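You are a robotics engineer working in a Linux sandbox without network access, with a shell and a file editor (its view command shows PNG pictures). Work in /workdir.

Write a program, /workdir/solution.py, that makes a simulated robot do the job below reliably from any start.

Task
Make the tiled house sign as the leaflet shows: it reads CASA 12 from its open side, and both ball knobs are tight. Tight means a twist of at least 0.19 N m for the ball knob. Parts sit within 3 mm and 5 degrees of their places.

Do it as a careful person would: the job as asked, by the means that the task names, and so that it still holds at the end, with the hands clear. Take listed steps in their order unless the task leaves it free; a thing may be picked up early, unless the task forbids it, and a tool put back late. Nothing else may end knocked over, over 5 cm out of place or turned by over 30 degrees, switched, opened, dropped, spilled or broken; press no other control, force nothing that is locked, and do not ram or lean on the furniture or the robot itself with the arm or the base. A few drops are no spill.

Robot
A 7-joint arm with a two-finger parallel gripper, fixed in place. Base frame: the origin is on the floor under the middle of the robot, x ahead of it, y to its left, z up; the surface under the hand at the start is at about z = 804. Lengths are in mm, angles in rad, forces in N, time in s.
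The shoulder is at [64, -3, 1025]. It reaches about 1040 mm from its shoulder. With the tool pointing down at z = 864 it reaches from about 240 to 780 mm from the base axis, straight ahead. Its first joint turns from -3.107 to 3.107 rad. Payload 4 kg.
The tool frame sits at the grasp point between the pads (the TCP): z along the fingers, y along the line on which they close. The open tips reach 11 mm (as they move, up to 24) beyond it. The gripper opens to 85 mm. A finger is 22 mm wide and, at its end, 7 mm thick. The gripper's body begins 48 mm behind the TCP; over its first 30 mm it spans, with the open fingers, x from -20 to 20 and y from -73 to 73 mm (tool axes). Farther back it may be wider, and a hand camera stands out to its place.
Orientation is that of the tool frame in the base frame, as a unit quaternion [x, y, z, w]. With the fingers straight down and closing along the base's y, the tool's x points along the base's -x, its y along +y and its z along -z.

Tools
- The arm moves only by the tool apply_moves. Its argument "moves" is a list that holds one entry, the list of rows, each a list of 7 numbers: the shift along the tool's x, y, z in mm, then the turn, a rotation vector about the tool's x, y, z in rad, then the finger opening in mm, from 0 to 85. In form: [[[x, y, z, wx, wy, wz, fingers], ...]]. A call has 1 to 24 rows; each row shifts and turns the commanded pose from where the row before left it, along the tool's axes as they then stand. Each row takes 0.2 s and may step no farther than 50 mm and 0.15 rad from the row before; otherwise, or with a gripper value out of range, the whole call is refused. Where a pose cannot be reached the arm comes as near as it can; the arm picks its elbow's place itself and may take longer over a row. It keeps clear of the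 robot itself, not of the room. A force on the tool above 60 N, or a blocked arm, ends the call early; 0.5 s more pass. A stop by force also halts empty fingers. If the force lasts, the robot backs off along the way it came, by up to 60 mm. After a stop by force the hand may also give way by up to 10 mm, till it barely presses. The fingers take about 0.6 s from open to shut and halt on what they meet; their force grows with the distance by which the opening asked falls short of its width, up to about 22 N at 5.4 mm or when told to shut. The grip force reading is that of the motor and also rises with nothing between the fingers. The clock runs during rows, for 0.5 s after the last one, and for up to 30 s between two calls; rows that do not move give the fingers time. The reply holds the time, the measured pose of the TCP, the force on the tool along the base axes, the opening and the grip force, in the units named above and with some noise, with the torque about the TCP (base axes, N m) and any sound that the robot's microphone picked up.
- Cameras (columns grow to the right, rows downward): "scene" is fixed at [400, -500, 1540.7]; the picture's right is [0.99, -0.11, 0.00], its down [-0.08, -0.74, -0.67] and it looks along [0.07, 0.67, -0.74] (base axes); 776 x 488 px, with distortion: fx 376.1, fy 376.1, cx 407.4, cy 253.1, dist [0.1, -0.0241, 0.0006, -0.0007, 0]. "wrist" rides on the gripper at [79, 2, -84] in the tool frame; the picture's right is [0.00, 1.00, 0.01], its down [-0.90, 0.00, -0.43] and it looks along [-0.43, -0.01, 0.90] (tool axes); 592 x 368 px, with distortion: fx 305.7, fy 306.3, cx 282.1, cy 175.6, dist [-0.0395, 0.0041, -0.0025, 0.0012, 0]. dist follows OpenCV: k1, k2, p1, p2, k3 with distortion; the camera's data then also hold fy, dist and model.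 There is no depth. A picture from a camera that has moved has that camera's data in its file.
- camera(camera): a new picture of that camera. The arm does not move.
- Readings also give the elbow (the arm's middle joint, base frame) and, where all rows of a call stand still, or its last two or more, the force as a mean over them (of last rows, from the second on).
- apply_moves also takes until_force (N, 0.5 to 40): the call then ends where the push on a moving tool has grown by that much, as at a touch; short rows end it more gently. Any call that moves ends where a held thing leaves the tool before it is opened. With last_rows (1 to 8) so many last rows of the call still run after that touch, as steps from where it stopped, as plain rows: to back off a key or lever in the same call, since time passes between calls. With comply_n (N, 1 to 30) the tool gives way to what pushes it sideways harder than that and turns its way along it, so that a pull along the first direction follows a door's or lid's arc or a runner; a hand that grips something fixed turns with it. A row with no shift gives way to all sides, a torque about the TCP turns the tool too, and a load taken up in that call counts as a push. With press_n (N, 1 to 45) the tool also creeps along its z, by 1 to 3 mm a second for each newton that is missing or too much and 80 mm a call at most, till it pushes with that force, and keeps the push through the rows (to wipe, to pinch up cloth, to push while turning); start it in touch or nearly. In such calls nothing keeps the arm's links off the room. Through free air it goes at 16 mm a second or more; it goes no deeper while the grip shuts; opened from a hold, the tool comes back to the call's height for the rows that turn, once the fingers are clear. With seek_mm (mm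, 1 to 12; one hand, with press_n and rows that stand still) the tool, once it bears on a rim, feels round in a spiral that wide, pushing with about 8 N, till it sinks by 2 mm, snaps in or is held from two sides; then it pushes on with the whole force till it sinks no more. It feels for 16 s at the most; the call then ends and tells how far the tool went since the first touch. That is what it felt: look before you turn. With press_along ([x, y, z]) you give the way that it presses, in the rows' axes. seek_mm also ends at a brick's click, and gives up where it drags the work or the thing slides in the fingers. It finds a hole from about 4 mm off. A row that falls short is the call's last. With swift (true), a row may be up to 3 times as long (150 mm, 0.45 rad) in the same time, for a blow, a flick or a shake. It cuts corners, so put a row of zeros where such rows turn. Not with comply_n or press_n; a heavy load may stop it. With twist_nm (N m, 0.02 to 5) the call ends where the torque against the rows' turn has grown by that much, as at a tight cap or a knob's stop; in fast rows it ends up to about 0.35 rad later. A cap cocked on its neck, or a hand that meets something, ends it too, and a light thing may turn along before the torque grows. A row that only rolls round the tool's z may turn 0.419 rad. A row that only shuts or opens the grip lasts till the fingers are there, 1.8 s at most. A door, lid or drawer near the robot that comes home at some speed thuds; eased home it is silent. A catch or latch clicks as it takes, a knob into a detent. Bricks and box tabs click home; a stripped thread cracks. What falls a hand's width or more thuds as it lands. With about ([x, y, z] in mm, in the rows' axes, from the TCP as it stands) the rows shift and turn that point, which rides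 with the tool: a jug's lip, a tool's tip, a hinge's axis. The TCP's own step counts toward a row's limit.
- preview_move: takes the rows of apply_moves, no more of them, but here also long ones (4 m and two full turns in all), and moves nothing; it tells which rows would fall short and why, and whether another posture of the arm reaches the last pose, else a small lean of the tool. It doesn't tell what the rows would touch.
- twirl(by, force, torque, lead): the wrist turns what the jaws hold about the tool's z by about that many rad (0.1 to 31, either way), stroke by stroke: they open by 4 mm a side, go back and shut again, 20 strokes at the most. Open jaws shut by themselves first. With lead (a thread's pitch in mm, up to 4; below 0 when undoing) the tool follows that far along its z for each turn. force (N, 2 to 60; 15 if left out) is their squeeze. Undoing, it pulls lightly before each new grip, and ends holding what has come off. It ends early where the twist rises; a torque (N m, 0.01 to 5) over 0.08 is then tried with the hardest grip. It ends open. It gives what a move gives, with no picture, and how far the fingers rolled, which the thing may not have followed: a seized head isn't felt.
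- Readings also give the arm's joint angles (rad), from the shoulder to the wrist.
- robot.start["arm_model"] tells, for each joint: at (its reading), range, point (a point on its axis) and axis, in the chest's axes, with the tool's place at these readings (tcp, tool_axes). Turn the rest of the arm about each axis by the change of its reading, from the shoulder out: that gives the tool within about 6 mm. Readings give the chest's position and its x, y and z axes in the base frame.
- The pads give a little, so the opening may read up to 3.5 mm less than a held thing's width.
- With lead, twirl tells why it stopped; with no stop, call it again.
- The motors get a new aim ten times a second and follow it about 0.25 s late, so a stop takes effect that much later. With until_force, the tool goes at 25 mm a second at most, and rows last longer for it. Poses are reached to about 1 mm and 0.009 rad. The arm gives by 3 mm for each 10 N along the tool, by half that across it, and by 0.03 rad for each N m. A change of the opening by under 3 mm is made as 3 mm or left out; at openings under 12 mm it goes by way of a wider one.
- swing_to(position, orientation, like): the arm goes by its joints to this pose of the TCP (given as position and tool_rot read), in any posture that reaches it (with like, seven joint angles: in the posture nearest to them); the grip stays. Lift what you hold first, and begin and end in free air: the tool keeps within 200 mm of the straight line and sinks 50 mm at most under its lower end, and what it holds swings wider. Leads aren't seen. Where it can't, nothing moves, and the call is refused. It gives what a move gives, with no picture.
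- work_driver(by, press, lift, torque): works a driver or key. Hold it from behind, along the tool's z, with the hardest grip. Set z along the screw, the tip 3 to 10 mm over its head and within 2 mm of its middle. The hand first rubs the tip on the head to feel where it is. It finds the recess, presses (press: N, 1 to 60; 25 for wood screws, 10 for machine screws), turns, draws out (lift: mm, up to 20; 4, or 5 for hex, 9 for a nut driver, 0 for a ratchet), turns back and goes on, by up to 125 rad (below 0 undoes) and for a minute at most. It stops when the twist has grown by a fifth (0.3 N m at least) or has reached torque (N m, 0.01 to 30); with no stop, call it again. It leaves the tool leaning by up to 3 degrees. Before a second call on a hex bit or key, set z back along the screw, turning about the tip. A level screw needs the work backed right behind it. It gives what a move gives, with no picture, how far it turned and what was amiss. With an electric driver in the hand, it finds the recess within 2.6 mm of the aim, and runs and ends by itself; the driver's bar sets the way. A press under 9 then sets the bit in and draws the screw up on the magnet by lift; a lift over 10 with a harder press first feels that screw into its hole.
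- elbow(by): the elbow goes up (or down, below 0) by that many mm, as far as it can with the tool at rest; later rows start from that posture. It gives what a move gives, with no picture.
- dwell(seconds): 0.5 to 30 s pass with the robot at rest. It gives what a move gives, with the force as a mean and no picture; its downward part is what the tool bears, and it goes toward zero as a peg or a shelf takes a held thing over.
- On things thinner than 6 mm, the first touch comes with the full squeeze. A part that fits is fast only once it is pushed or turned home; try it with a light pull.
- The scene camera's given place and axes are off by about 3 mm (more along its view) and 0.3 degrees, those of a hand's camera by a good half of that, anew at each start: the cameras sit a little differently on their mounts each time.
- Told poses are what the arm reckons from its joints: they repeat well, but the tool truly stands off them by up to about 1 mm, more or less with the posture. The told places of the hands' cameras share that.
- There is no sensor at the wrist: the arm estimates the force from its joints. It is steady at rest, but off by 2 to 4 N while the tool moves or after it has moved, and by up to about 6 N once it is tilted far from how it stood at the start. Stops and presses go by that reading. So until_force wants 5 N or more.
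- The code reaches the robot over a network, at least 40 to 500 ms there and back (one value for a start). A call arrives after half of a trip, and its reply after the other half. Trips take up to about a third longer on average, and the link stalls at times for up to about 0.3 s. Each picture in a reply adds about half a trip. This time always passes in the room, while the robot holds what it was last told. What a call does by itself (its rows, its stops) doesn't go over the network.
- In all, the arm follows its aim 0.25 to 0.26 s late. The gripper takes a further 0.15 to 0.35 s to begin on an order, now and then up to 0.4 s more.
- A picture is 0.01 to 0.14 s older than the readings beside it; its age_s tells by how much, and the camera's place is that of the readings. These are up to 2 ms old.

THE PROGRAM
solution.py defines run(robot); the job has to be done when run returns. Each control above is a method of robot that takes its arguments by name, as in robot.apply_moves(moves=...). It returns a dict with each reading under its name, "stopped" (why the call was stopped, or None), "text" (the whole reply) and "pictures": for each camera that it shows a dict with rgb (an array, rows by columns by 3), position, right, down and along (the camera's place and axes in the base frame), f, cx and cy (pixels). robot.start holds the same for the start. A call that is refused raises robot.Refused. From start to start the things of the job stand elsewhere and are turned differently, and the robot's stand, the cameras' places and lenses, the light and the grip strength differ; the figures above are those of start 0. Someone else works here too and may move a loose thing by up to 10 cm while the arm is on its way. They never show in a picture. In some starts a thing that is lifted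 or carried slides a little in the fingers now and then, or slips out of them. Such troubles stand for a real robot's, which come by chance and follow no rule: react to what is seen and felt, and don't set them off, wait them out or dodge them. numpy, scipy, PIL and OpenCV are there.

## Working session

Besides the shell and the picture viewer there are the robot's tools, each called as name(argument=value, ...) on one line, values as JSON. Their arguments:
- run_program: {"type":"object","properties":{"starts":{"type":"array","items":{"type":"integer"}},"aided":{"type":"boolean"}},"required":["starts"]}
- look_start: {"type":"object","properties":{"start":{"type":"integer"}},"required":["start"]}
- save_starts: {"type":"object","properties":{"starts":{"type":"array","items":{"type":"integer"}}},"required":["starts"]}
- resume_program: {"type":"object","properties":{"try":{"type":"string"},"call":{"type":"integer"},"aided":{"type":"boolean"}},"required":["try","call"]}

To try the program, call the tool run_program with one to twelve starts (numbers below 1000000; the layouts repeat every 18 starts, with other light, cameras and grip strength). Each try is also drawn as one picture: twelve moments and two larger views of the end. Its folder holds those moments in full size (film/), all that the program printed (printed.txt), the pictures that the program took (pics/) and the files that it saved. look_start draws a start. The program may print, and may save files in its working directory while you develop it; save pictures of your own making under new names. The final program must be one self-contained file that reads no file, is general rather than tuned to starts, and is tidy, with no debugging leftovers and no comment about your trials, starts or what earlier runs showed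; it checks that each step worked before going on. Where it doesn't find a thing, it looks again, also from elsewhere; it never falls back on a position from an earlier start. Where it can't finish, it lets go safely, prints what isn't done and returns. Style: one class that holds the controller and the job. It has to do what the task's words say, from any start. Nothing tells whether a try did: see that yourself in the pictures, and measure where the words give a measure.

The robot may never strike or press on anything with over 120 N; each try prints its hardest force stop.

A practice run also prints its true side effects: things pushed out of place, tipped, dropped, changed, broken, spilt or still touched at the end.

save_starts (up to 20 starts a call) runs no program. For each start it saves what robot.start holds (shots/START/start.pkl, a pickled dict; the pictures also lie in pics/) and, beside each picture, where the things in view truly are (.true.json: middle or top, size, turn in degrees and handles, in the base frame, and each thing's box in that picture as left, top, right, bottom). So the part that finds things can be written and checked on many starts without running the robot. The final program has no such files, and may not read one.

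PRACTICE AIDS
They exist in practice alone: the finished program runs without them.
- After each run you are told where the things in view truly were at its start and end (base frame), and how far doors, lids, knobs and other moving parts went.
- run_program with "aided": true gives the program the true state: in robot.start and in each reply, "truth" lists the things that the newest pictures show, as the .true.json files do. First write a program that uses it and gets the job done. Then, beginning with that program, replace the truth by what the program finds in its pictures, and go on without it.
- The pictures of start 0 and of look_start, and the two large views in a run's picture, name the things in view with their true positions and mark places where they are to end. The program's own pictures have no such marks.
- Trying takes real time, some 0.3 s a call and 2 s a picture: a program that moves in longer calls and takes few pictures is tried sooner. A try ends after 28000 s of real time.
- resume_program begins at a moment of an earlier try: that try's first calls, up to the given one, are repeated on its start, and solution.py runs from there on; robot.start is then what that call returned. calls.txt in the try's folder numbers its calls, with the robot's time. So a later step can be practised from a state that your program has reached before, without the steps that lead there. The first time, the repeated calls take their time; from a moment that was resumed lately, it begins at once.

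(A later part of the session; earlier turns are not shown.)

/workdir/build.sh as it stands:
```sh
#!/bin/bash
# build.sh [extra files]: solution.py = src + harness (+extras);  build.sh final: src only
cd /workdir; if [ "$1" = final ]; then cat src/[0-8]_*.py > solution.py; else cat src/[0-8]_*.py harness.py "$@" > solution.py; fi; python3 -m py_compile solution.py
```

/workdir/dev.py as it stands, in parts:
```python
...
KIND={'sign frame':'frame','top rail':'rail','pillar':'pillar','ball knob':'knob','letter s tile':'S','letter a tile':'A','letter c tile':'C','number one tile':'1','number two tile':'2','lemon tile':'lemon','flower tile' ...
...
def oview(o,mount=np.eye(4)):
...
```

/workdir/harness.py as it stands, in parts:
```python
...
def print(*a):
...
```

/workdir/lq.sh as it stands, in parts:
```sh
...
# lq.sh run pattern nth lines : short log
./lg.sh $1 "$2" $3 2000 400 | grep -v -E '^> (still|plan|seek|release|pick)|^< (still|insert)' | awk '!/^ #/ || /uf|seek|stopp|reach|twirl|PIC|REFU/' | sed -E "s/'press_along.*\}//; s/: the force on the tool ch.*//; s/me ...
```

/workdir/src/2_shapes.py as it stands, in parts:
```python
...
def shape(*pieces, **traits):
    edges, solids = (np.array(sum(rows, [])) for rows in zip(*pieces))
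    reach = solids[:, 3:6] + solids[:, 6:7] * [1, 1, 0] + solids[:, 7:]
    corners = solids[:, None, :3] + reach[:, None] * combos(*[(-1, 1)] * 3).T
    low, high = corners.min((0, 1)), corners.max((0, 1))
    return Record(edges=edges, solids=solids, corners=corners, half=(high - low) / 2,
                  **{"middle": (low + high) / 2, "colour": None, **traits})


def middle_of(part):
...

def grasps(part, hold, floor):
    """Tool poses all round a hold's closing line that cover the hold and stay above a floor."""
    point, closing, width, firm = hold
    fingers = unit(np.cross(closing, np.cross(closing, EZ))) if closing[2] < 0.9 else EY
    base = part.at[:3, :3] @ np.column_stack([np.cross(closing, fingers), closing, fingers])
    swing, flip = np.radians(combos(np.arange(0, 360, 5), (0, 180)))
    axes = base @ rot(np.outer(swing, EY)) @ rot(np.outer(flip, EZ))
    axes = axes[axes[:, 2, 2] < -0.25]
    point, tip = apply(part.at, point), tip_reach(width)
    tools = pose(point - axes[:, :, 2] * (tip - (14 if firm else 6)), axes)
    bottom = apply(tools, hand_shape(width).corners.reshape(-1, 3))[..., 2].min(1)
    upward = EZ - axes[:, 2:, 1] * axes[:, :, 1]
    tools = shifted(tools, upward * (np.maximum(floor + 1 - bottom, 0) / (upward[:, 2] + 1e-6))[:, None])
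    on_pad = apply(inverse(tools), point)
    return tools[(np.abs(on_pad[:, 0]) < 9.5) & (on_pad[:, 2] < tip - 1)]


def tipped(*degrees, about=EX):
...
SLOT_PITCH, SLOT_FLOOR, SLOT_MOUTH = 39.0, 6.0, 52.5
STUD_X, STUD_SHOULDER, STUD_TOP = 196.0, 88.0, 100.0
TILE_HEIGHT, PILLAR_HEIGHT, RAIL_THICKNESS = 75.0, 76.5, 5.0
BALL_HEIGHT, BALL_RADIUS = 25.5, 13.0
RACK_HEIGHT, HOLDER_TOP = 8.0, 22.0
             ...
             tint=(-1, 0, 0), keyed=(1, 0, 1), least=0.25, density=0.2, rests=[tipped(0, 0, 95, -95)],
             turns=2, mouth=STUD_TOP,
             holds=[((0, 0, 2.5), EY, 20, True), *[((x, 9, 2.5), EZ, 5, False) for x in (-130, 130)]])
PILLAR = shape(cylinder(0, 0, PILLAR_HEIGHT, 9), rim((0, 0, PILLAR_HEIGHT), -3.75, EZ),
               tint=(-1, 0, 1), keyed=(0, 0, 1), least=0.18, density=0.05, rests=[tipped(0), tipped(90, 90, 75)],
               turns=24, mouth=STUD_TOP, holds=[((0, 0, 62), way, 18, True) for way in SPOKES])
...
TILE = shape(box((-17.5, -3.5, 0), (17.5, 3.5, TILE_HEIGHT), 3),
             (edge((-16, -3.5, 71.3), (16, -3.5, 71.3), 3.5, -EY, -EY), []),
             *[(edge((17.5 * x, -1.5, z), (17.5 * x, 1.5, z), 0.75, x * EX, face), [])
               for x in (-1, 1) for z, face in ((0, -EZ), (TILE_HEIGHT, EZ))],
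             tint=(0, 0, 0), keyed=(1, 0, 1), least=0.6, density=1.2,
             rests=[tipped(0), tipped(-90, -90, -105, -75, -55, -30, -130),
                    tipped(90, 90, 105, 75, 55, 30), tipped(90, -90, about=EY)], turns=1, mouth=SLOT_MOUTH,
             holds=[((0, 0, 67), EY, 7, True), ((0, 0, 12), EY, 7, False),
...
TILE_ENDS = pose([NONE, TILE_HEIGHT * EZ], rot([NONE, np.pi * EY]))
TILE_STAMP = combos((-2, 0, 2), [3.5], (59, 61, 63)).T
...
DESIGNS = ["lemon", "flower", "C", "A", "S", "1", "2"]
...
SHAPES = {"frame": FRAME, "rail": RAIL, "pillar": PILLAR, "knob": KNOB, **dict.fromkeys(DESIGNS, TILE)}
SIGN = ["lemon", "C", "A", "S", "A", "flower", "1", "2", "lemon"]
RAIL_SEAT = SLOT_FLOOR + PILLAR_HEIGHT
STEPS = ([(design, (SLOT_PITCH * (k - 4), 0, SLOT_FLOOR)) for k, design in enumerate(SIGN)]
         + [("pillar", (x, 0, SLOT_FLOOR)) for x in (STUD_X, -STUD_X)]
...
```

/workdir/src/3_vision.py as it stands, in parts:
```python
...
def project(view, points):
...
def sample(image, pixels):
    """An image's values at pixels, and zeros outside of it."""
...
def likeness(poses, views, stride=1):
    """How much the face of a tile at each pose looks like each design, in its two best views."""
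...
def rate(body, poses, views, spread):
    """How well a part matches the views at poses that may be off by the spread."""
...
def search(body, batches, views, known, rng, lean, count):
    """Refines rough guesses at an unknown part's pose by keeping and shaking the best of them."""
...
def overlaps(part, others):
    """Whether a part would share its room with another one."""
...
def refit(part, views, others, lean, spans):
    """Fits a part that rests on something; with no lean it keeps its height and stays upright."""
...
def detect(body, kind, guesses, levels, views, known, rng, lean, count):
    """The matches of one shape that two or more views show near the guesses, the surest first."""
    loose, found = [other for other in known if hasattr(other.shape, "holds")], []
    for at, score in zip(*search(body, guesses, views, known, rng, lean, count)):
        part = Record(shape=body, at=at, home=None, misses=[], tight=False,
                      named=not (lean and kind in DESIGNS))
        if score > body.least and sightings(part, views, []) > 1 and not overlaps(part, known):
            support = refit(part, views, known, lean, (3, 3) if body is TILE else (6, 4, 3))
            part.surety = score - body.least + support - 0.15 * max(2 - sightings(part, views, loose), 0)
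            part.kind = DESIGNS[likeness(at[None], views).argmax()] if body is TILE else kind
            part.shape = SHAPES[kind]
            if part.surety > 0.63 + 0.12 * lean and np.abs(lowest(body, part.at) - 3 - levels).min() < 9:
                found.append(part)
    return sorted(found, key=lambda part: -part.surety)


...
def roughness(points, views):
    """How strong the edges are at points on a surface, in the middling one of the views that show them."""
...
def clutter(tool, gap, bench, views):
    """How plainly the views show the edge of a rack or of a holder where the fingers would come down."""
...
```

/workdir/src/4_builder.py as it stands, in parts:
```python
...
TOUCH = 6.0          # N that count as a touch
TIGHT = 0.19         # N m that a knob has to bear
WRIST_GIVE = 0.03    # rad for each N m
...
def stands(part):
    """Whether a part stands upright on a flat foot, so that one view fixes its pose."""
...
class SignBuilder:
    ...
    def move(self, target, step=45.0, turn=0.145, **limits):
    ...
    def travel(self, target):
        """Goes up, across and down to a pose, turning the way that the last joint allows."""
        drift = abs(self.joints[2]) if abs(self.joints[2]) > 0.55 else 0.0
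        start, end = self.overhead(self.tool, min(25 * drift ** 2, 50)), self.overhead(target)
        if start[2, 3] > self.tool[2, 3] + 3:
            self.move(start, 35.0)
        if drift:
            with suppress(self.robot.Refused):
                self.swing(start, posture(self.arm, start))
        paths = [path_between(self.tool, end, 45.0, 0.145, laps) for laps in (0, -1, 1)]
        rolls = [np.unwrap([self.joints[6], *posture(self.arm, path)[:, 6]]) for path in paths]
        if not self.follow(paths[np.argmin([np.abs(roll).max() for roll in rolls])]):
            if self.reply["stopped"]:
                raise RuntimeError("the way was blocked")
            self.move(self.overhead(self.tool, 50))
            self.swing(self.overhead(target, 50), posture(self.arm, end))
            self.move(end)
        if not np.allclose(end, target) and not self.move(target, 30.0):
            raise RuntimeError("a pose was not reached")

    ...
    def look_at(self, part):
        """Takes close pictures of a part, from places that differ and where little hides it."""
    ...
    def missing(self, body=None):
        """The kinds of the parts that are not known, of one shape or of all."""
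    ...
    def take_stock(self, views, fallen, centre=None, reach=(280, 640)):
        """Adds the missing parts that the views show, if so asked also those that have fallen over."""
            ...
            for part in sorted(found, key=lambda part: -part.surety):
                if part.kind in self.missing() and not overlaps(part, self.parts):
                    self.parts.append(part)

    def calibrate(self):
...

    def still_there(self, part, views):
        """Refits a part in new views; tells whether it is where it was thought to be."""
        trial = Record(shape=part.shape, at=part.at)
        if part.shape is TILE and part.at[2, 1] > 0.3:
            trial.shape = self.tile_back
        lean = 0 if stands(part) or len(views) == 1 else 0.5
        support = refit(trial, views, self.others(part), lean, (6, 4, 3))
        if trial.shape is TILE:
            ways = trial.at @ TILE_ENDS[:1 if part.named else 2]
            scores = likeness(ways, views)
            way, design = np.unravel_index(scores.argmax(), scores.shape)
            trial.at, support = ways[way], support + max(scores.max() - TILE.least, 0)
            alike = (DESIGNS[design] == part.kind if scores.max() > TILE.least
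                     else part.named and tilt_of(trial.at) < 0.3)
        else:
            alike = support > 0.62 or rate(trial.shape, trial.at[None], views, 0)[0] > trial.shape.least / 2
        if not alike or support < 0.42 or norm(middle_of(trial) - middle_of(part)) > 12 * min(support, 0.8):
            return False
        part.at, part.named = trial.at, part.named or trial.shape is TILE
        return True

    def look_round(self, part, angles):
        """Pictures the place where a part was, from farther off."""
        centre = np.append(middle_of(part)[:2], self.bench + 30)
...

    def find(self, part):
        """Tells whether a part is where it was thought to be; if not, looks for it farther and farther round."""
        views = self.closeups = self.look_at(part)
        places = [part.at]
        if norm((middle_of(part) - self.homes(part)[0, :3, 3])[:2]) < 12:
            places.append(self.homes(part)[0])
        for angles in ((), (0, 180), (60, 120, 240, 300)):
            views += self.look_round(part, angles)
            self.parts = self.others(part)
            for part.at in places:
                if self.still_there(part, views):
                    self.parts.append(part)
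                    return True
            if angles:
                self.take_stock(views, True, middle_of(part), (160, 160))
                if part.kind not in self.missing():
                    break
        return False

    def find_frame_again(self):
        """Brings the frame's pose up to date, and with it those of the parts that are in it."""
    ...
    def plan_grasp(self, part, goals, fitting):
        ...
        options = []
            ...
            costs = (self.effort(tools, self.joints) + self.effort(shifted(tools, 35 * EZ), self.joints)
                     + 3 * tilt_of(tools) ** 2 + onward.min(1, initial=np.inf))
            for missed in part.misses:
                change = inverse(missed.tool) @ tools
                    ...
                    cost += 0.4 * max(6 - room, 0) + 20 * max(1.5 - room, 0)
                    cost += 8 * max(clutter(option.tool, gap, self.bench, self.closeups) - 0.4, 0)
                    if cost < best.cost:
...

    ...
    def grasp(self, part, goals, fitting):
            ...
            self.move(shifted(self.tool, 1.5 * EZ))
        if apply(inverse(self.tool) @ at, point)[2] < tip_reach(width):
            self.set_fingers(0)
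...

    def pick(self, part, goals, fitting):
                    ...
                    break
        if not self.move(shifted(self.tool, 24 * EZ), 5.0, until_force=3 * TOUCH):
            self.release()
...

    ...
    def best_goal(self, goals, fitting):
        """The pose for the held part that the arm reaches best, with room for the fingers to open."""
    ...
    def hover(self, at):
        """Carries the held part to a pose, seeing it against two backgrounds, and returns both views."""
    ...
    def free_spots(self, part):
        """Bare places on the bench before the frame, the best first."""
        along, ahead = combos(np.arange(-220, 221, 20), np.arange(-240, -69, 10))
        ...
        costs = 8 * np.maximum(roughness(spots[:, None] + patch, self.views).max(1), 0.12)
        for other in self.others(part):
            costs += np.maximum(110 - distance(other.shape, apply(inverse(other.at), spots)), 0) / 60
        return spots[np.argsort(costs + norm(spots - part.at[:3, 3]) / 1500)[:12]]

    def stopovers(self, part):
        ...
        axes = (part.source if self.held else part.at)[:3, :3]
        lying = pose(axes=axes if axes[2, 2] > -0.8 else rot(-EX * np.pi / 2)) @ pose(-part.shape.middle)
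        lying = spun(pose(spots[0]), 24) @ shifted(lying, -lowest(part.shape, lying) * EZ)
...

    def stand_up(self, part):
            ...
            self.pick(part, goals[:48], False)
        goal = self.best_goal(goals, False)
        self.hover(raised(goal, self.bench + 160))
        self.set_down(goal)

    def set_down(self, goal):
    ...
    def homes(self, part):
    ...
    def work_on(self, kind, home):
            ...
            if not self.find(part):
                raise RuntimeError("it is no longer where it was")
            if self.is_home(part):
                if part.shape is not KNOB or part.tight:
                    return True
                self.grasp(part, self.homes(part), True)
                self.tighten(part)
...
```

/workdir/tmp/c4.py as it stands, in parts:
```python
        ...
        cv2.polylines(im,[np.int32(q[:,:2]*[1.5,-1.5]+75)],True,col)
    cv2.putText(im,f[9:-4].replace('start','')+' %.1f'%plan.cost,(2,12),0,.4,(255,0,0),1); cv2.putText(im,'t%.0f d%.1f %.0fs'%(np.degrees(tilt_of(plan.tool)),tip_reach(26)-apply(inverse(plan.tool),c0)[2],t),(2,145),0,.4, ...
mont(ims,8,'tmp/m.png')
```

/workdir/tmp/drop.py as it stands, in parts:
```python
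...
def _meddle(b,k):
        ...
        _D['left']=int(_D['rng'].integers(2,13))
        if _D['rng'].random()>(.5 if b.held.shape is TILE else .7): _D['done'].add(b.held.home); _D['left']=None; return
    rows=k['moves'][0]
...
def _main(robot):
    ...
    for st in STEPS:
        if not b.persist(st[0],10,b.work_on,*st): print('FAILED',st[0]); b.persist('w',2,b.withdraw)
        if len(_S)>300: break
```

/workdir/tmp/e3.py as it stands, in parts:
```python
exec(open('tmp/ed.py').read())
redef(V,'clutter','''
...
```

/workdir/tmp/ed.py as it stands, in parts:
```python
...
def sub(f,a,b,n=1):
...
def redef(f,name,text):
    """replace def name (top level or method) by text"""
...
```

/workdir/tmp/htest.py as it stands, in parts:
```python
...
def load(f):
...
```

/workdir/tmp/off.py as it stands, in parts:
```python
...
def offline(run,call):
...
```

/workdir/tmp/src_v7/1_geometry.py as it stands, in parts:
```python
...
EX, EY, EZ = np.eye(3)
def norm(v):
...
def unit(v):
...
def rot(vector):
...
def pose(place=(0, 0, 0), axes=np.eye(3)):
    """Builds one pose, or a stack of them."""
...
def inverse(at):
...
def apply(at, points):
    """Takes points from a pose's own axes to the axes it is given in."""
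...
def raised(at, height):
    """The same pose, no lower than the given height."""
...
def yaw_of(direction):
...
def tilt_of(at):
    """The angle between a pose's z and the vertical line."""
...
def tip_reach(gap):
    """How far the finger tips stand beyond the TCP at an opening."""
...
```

View /workdir/tmp/m.png

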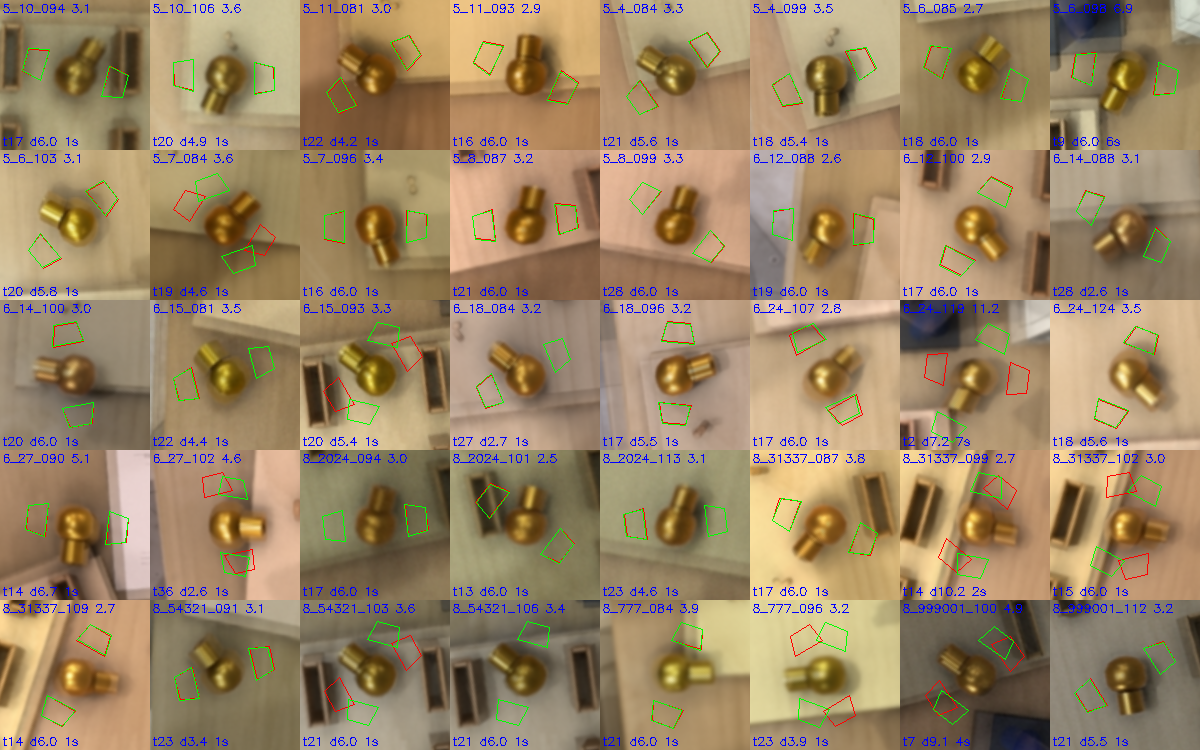

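```bash
cd /workdir && cat > tmp/e4.py <<'E'
exec(open('tmp/ed.py').read())
sub(B,"8 * max(clutter(option.tool, gap, self.bench, self.closeups) - 0.4, 0)","7 * min(clutter(option.tool, gap, self.bench, self.closeups), 0.6) ** 2")
sub(S,'''def grasps(part''','''def depth_of(hold, at, tools):
    """How far behind the shut finger tips a hold on a part at a pose lies."""
    return tip_reach(hold[2]) - apply(inverse(tools) @ at, hold[0])[..., 2]


def grasps(part''')
sub(B,'''                     + 3 * tilt_of(tools) ** 2 + onward.min(1, initial=np.inf))''','''                     + 3 * tilt_of(tools) ** 2 + onward.min(1, initial=np.inf)
                     + 0.15 * np.maximum(8 - depth_of(hold, part.at, tools), 0))''')
sub(B,"if apply(inverse(self.tool) @ at, point)[2] < tip_reach(width):","if depth_of(plan.hold, at, self.tool) > depth_of(plan.hold, at, plan.tool) / 3:")
E
python3 tmp/e4.py; sed -i "s/; ims.append(im)$/; ims+=[im]*int(np.abs(plan.tool-old)[:3,:3].max()>.12)/" tmp/c4.py; python3 tmp/c4.py
```

```text
(no output)
```

View /workdir/tmp/m.png

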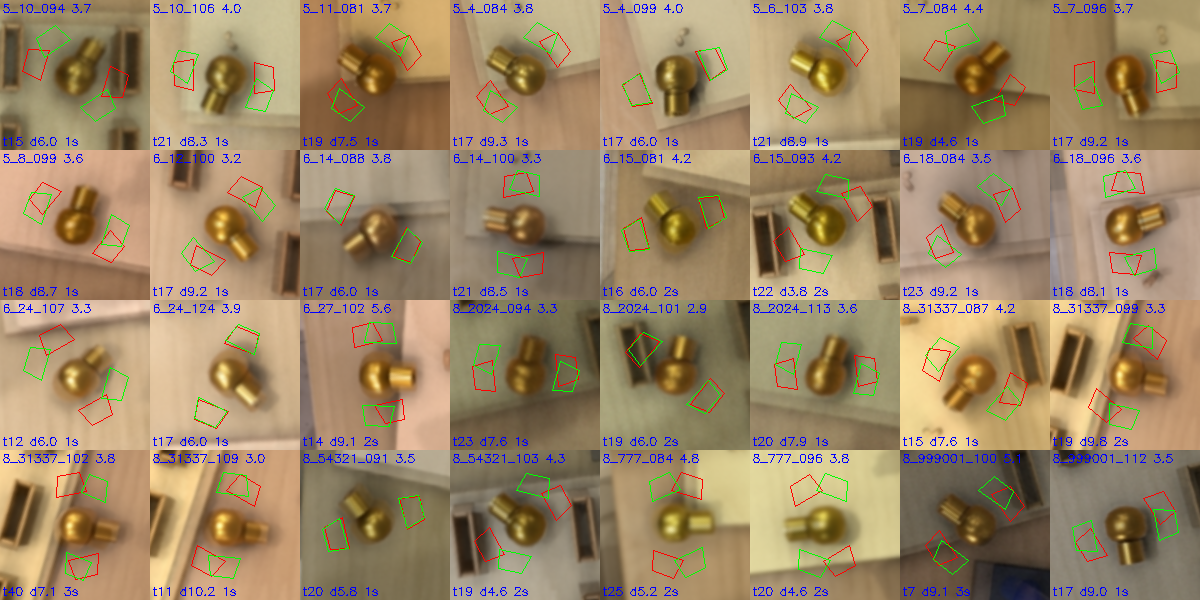

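```bash
cd /workdir && cat > tmp/e5.py <<'E'
exec(open('tmp/ed.py').read())
redef(B,'still_there','''
    def still_there(self, part, views):
        """Refits a part in new views; tells whether it is where it was thought to be."""
        face_down = part.shape is TILE and part.at[2, 1] > 0.3
        trial = Record(shape=self.tile_back if face_down else part.shape, at=part.at, kind=part.kind)
        lean = 0 if stands(part) or len(views) == 1 else 0.5
        support = refit(trial, views, self.others(part), lean, (6, 4, 3))
        ways = trial.at @ TILE_ENDS[:1 if part.named else 2]
        if trial.shape is TILE:
            scores = likeness(ways, views)
            way, design = np.unravel_index(scores.argmax(), scores.shape)
            trial.at, trial.kind = ways[way], part.kind if part.named else DESIGNS[design]
            support += max(scores.max() - TILE.least, 0)
            alike = scores.max() > 0.5 and DESIGNS[design] == trial.kind if scores.any() else part.named
        else:
            alike = support > 0.62 or rate(trial.shape, trial.at[None], views, 0)[0] > trial.shape.least / 2
        if face_down:
            trial.at = ways[roughness(apply(ways, TILE_STAMP), views).mean(1).argmax()]
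        if not alike or support < 0.42 or norm(middle_of(trial) - middle_of(part)) > 12 * min(support, 0.8):
            return False
        part.at, part.kind, part.named = trial.at, trial.kind, part.named or not face_down
        return True
''')
redef(B,'find','''
    def find(self, part):
        """Tells whether a part is where it was thought to be; if not, looks for it farther and farther round."""
        views = self.closeups = self.look_at(part)
        home, others = self.homes(part)[0], self.others(part)
        if norm((middle_of(part) - home[:3, 3])[:2]) < 12:
            part.at = max(part.at, *home @ part.shape.perches,
                          key=lambda at: refit(Record(shape=part.shape, at=at), views, others, 0, (6, 3)))
        for angles in ((), (0, 180), (60, 120, 240, 300)):
            views += self.look_round(part, angles)
            self.parts = self.others(part)
            if self.still_there(part, views):
                self.parts.append(part)
                return True
            if angles:
                self.take_stock(views, True, middle_of(part), (160, 160))
                if part.kind not in self.missing():
                    break
        return False
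''')
sub(S,'"colour": None, **traits})','"colour": None, "perches": [pose()], **traits})')
sub(S,'''             turns=2, mouth=STUD_TOP,
''','''             turns=2, mouth=STUD_TOP,
             perches=[pose(EZ * (left + right) / 2, rot(EY * (left - right) / (2 * STUD_X)))
                      for left, right in itertools.product((0, STUD_TOP - RAIL_SEAT), repeat=2)],
''')
sub(S,"RAIL_SEAT = SLOT_FLOOR + PILLAR_HEIGHT\n","")
sub(S,"BALL_HEIGHT, BALL_RADIUS","RAIL_SEAT = SLOT_FLOOR + PILLAR_HEIGHT\nBALL_HEIGHT, BALL_RADIUS")
sub(B,'''                raise RuntimeError("it is no longer where it was")
''','''                raise RuntimeError("it is no longer where it was")
            if part.kind != kind:
                part.home = None
                raise RuntimeError("the tile that was turned up is another one")
''')
sub(B,"rot(-EX * np.pi / 2))","rot(EY * np.pi / 2))")
sub(B,'''        goal = self.best_goal(goals, False)
        self.hover(raised(goal, self.bench + 160))
        self.set_down(goal)
''','''        self.set_down(self.best_goal(goals, False))
''')
E
python3 tmp/e5.py; sed -n '/#32[5-9] /,/#348 /p' runs/027_start22/log.txt | sed -E 's/ Mz [^ ]*//; s/; the comm.*//' | cut -c1-170 | head -50
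```

```text
  #325 792.1 apply 2  [357.2, 255.9, 970.4] F [-1.6, -1.8, 1.7] gap 34.9 q3,7 -0.337 -0.705
  #327 PIC 76
    fit tile 0.74 [0.01 0.1  0.  ] [-1.4  0.   0.4]
    hand C 0.74 [0.17 0.1  0.1 ] [-1.4 -1.3  0.4] foot [0.16 0.13 0.16]
> set_down  call 327
  #328 795.9 apply 1  [358.5, 254.6, 956.6] F [-1.5, -0.7, 0.0] gap 34.9 q3,7 -0.332 -0.724
  #329 797.6 apply 4  [356.7, 264.1, 899.7] F [0.5, -0.4, 6.2] gap 35.3 q3,7 -0.33 -0.754 stops so far: 1, the hardest at 90 N stopped in row 4: the force on the tool pas
! set_down RuntimeError('a pose was not reached') 
! stand_up RuntimeError('a pose was not reached') 
! work_on RuntimeError('a pose was not reached') 
PRINT C: a pose was not reached
> work_on C (-117.0, 0, 6.0) call 329
> stand_up C call 329
  #330 799.5 apply 2  [356.0, 263.9, 955.9] F [0.6, -2.2, -0.6] gap 35.3 q3,7 -0.365 -0.675 stops so far: 1, the hardest at 90 N
  #331 800.9 apply 2  [288.2, 247.9, 970.1] F [-1.9, 0.6, 0.6] gap 35.3 q3,7 -0.403 -0.819 stops so far: 1, the hardest at 90 N
  #333 PIC 77
  #334 804.6 apply 2  [356.7, 254.7, 969.8] F [-1.0, 0.6, 0.0] gap 35.3 q3,7 -0.353 -0.707 stops so far: 1, the hardest at 90 N
  #336 PIC 78
    fit tile 0.75 [0.01 0.22 0.  ] [ 1.1 -0.  -1.9]
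    hand C 0.75 [ 0.66  0.22 -1.33] [ 1.1 -3.9 -1.9] foot [ 0.63  0.14 -1.17]
> set_down  call 336
  #337 808.4 apply 1  [360.6, 255.7, 957.8] F [-2.3, -2.1, 1.3] gap 35.3 q3,7 -0.346 -0.717 stops so far: 1, the hardest at 90 N
  #338 810.1 apply 4  [356.7, 264.1, 899.0] F [-0.9, 0.5, 1.3] gap 35.3 q3,7 -0.339 -0.759 stops so far: 2, the hardest at 90 N stopped in row 4: the force on the tool pa
! set_down RuntimeError('a pose was not reached') 
! stand_up RuntimeError('a pose was not reached') 
! work_on RuntimeError('a pose was not reached') 
PRINT C: a pose was not reached
> work_on C (-117.0, 0, 6.0) call 338
> stand_up C call 338
  #339 812.1 apply 2  [356.8, 264.4, 958.4] F [-2.2, -0.2, 1.5] gap 35.3 q3,7 -0.375 -0.675 stops so far: 2, the hardest at 90 N
  #340 813.4 apply 2  [288.3, 248.1, 971.1] F [0.9, -1.5, 0.4] gap 35.3 q3,7 -0.412 -0.826 stops so far: 2, the hardest at 90 N
  #342 PIC 79
  #343 817.0 apply 2  [356.7, 256.1, 971.5] F [-0.3, 0.8, 0.2] gap 35.3 q3,7 -0.361 -0.712 stops so far: 2, the hardest at 90 N
  #345 PIC 80
    fit tile 0.75 [0.01 0.2  0.  ] [ 0.6 -0.  -1.3]
    hand C 0.75 [ 0.64  0.2  -1.5 ] [ 0.6 -5.8 -1.3] foot [ 0.59  0.14 -1.26]
> set_down  call 345
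  #346 820.8 apply 1  [359.5, 254.6, 958.7] F [-1.4, 0.5, 1.5] gap 35.3 q3,7 -0.354 -0.719 stops so far: 2, the hardest at 90 N
  #347 822.5 apply 4  [357.5, 265.4, 897.7] F [-2.6, -0.3, -0.2] gap 35.3 q3,7 -0.347 -0.773 heard: thud stops so far: 3, the hardest at 90 N stopped in row 4: the force 
! set_down RuntimeError('a pose was not reached') 
! stand_up RuntimeError('a pose was not reached') 
! work_on RuntimeError('a pose was not reached') 
PRINT C: a pose was not reached
PRINT FAILED C
> withdraw call 347
> set_down  call 347
  #348 823.9 apply 2  [357.2, 265.8, 960.0] F [-0.9, -0.9, -0.4] gap 35.3 q3,7 -0.387 -0.681 stops so far: 3, the hardest at 90 N
```

```bash
cd /workdir && cat > tmp/e6.py <<'E'
exec(open('tmp/ed.py').read())
sub(B,"not self.move(target, 30.0):","not self.move(target, 15.0, until_force=BUMP):")
sub(B,"until_force=3 * TOUCH","until_force=BUMP")
sub(B,"TIGHT = 0.19 ","BUMP = 18.0          # N that count as being held up\nTIGHT = 0.19 ")
sub(B,'''        """Bare places on the bench before the frame, the best first."""''','''        """Bare places on the bench before the frame, the best first; further tries get other ones."""''')
sub(B,'''        for other in self.others(part):
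            costs += np.maximum(110''','''        costs += self.rng.uniform(0, part.tries - 1, len(spots))
        for other in self.others(part):
            costs += np.maximum(110''')
sub(S,"tipped(90, -90, about=EY)]","tipped(90, -90, 180, about=EY)]")
E
python3 tmp/e6.py; cat > tmp/f2.py <<'E'
exec(open('/workdir/tmp/off.py').read())
F=sorted(glob.glob('tmp/fall/%s.pkl'%sys.argv[1]))[int(sys.argv[2])::int(sys.argv[3])]
for f in F:
    d=pickle.load(open(f,'rb')); b=offline(d['run'],d['call']); V=[oview(o,o['mount']) for o in d['shots']]; c=np.array(d['t']['centre']); kind=KIND[d['t']['name']]
    if kind=='pillar': continue
    b.parts=[Record(kind=k,at=a,shape=SHAPES[k],home=None) for k,a,h in d['shots'][2]['parts'] if not(k==kind and norm(apply(a,SHAPES[k].middle)-c)<100)]
    b.missing=lambda body=None:[kind] if body in(None,SHAPES[kind]) and len(b.parts)==n else []
    n=len(b.parts); t=time.time(); b.take_stock(V,True,c+[30,-40,0],(160,160)); p=b.parts[-1]
    print(f[13:-4],len(V),'t%d'%d['t']['tilt'],'h%.0f'%(c[2]-b.bench),'%.0fs'%(time.time()-t),*(['s%.2f'%p.surety,(middle_of(p)-c).round(),'up',p.at[2,:3].round(2),'yaw%.0f'%np.degrees(yaw_of(p.at[:3,0])),d['t']['yaw']] if len(b.parts)>n else ['NONE']))
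E
(timeout 560 python3 tmp/f2.py '*' 0 2 > tmp/o0 2>&1 & timeout 560 python3 tmp/f2.py '*' 1 2 > tmp/o1 2>&1; wait); sort tmp/o0 tmp/o1
```

```text
                                                                             ~~~~~~~~~~~~^^^^^^
                                                                             ~~~~~~~~~~~~^^^^^^
                                         ^^^^^^^^^^^^^^^^^^^^^^^^^^
                                         ^^^^^^^^^^^^^^^^^^^^^^^^^^
                                   ~~~~~~~~~~~~^^^^^^^^^^^^^^^^^^^^^^^^^^^^^^^
                                   ~~~~~~~~~~~~^^^^^^^^^^^^^^^^^^^^^^^^^^^^^^^
    b.missing=lambda body=None:[kind] if body in(None,SHAPES[kind]) and len(b.parts)==n else []
    b.missing=lambda body=None:[kind] if body in(None,SHAPES[kind]) and len(b.parts)==n else []
    found = [part for tips in body.rests[:None if fallen else 1] for kind in self.missing(body)[:1]
    found = [part for tips in body.rests[:None if fallen else 1] for kind in self.missing(body)[:1]
    n=len(b.parts); t=time.time(); b.take_stock(V,True,c+[30,-40,0],(160,160)); p=b.parts[-1]
    n=len(b.parts); t=time.time(); b.take_stock(V,True,c+[30,-40,0],(160,160)); p=b.parts[-1]
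  File "/workdir/tmp/f2.py", line 7, in <lambda>
  File "/workdir/tmp/f2.py", line 7, in <lambda>
  File "/workdir/tmp/f2.py", line 8, in <module>
  File "/workdir/tmp/f2.py", line 8, in <module>
  File "src/4_builder.py", line 245, in take_stock
  File "src/4_builder.py", line 245, in take_stock
Traceback (most recent call last):
Traceback (most recent call last):
ValueError: operands could not be broadcast together with shapes (149,13) (56,13) 
ValueError: operands could not be broadcast together with shapes (149,13) (56,13) 
```

```bash
cd /workdir && sed -i 's/body in(None,SHAPES\[kind\])/(body is None or body is SHAPES[kind])/' tmp/f2.py; (timeout 560 python3 tmp/f2.py '*' 0 2 > tmp/o0 2>&1 & timeout 560 python3 tmp/f2.py '*' 1 2 > tmp/o1 2>&1; wait); sort tmp/o0 tmp/o1
```

```text
(no output)
```

```bash
cd /workdir && export OMP_NUM_THREADS=1 OPENBLAS_NUM_THREADS=1; (timeout 570 python3 -u tmp/f2.py '*' 0 2 > tmp/o0 2>&1 & timeout 570 python3 -u tmp/f2.py '*' 1 2 > tmp/o1 2>&1; wait); sort tmp/o0 tmp/o1
```

```text
start19_066_1 8 t90 h4 38s s1.15 [ 0. -0. -0.] up [0.02 1.   0.  ] yaw3 -178.0
start19_081_1 8 t180 h38 26s s1.19 [ 0. -0. -0.] up [ 0. -0.  1.] yaw15 -166.0
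start19_086_2 7 t90 h26 35s s0.91 [ 0.  0. -0.] up [-0.02  1.    0.  ] yaw-77 -76.0
start19_102_lemon 6 t76 h21 25s s1.25 [ 1. -0. -0.] up [ 0.02 -0.97  0.25] yaw110 110.0
start19_110_lemon 8 t90 h4 35s s1.17 [ 0. -0.  1.] up [ 0.02 -1.   -0.09] yaw-135 -135.0
start22_017_A 8 t90 h11 27s s0.95 [102. -32.  14.] up [ 0.01  0.93 -0.36] yaw103 112.0
start22_017_S 8 t69 h24 31s s0.94 [-1.  0.  1.] up [-0.    0.93  0.36] yaw-77 -77.0
start22_031_C 8 t90 h11 38s s1.22 [-1. -0.  1.] up [ 0.  1. -0.] yaw-67 -67.0
start22_031_S 8 t77 h19 39s s1.24 [-94. -43.  -7.] up [-0.01  1.    0.  ] yaw113 -77.0
start22_043_lemon 8 t96 h7 43s s1.11 [-0. -0.  0.] up [ 0.06  0.99 -0.1 ] yaw-50 -50.0
start22_055_lemon 8 t180 h37 35s s1.16 [-1. -0.  1.] up [-0.    0.01 -1.  ] yaw-149 -150.0
start22_149_flower 8 t90 h6 39s s1.07 [0. 1. 0.] up [-0.19  0.98 -0.  ] yaw-174 -175.0
start28_017_lemon 8 t90 h17 36s s1.08 [-1.  1. -0.] up [-1.    0.01 -0.01] yaw54 -90.0
start28_031_C 8 t90 h3 27s s0.97 [ 1. -1. -0.] up [-0.11  0.99 -0.01] yaw86 86.0
start28_070_A 8 t90 h17 35s NONE
start28_129_2 8 t107 h14 39s NONE
start33_017_1 8 t76 h20 35s s1.04 [ 0. -1.  0.] up [-0.03  0.97 -0.23] yaw79 -102.0
start33_017_lemon 8 t90 h4 37s s1.13 [-0. -0.  2.] up [-0.19 -0.98 -0.03] yaw-83 -82.0
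start33_048_S 7 t96 h8 35s s1.15 [ 0. -1.  0.] up [0.01 0.99 0.11] yaw-95 85.0
```

```bash
cd /workdir && python3 - <<'E'
exec(open('tmp/ed.py').read())
sub(V,"misses=[], tight=False,\n                      named=not (lean and kind in DESIGNS))","misses=[], named=True, tight=False)")
sub(B,'''not overlaps(part, self.parts):
''','''not overlaps(part, self.parts):
                    part.named = not (fallen and body is TILE)
''')
E
cat > tmp/f3.py <<'E'
exec(open('/workdir/tmp/off.py').read())
import re
for l in sorted(open('tmp/o0').readlines()+open('tmp/o1').readlines()):
    if 'NONE' in l: continue
    d=pickle.load(open('tmp/fall/027_%s.pkl'%l.split()[0],'rb')); e,up=[np.array(x.split(),float) for x in re.findall(r'\[(.*?)\]',l)]
    if norm(e)>5 or abs(up[0])>.9: continue
    b=offline(d['run'],d['call']); c=np.array(d['t']['centre']); yaw=np.radians(float(re.search(r'yaw(\S+)',l)[1])); up=unit(up)
    A=rot(EZ*yaw)@rot(-EY*np.arcsin(up[0]))@rot(EX*np.arctan2(up[1],up[2]))
    V=[oview(o,o['mount']) for o in d['shots']]; p=Record(kind='S',shape=TILE,at=pose(c+e-A@TILE.middle,A),named=False,misses=[])
    V=sorted([v for v in V if (sample(v.free,project(v,apply(p.at,TILE.corners[0])))>.9).all() and (up[1]>.3 or unit(c-v.at[:3,3])@A[:,1]>.3)],key=lambda v:norm(v.at[:3,3]-c))[:2]; b.parts=[b.frame,p]
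    r=b.still_there(p,V); print(l.split()[0],len(V),r,p.kind,p.named,'yaw err',round((np.degrees(yaw_of(p.at[:3,0]))-d['t']['yaw']+90)%360-90))
E
python3 tmp/f3.py
```

```text
start19_066_1 2 True S False yaw err 0
start19_081_1 2 True 1 True yaw err 0
start19_086_2 2 True S False yaw err -1
start19_102_lemon 2 True lemon True yaw err 0
start19_110_lemon 2 True lemon True yaw err 0
start22_017_S 2 True S False yaw err 1
start22_031_C 2 True S False yaw err 0
start22_043_lemon 2 True S False yaw err 180
start22_055_lemon 2 True lemon True yaw err 1
start22_149_flower 2 True S False yaw err 180
start28_031_C 2 True S False yaw err -1
start33_017_1 2 True S False yaw err 1
start33_017_lemon 2 True lemon True yaw err -1
start33_048_S 2 True S False yaw err 0
```

```bash
cd /workdir && cp -r src tmp/src_v8 && sed -i 's/(.5 if b.held.shape is TILE else .7)/(.25 if b.held.shape is TILE else .45)/; s/persist(st\[0\],10/persist(st[0],16/; s/\[1\]\*10)/[1]*100)/' tmp/drop.py && ./build.sh && timeout 550 python3 tmp/smoke.py 13 job 2>&1 | tail -5; ./build.sh tmp/drop.py
```

```text
The sign is finished. x1
```

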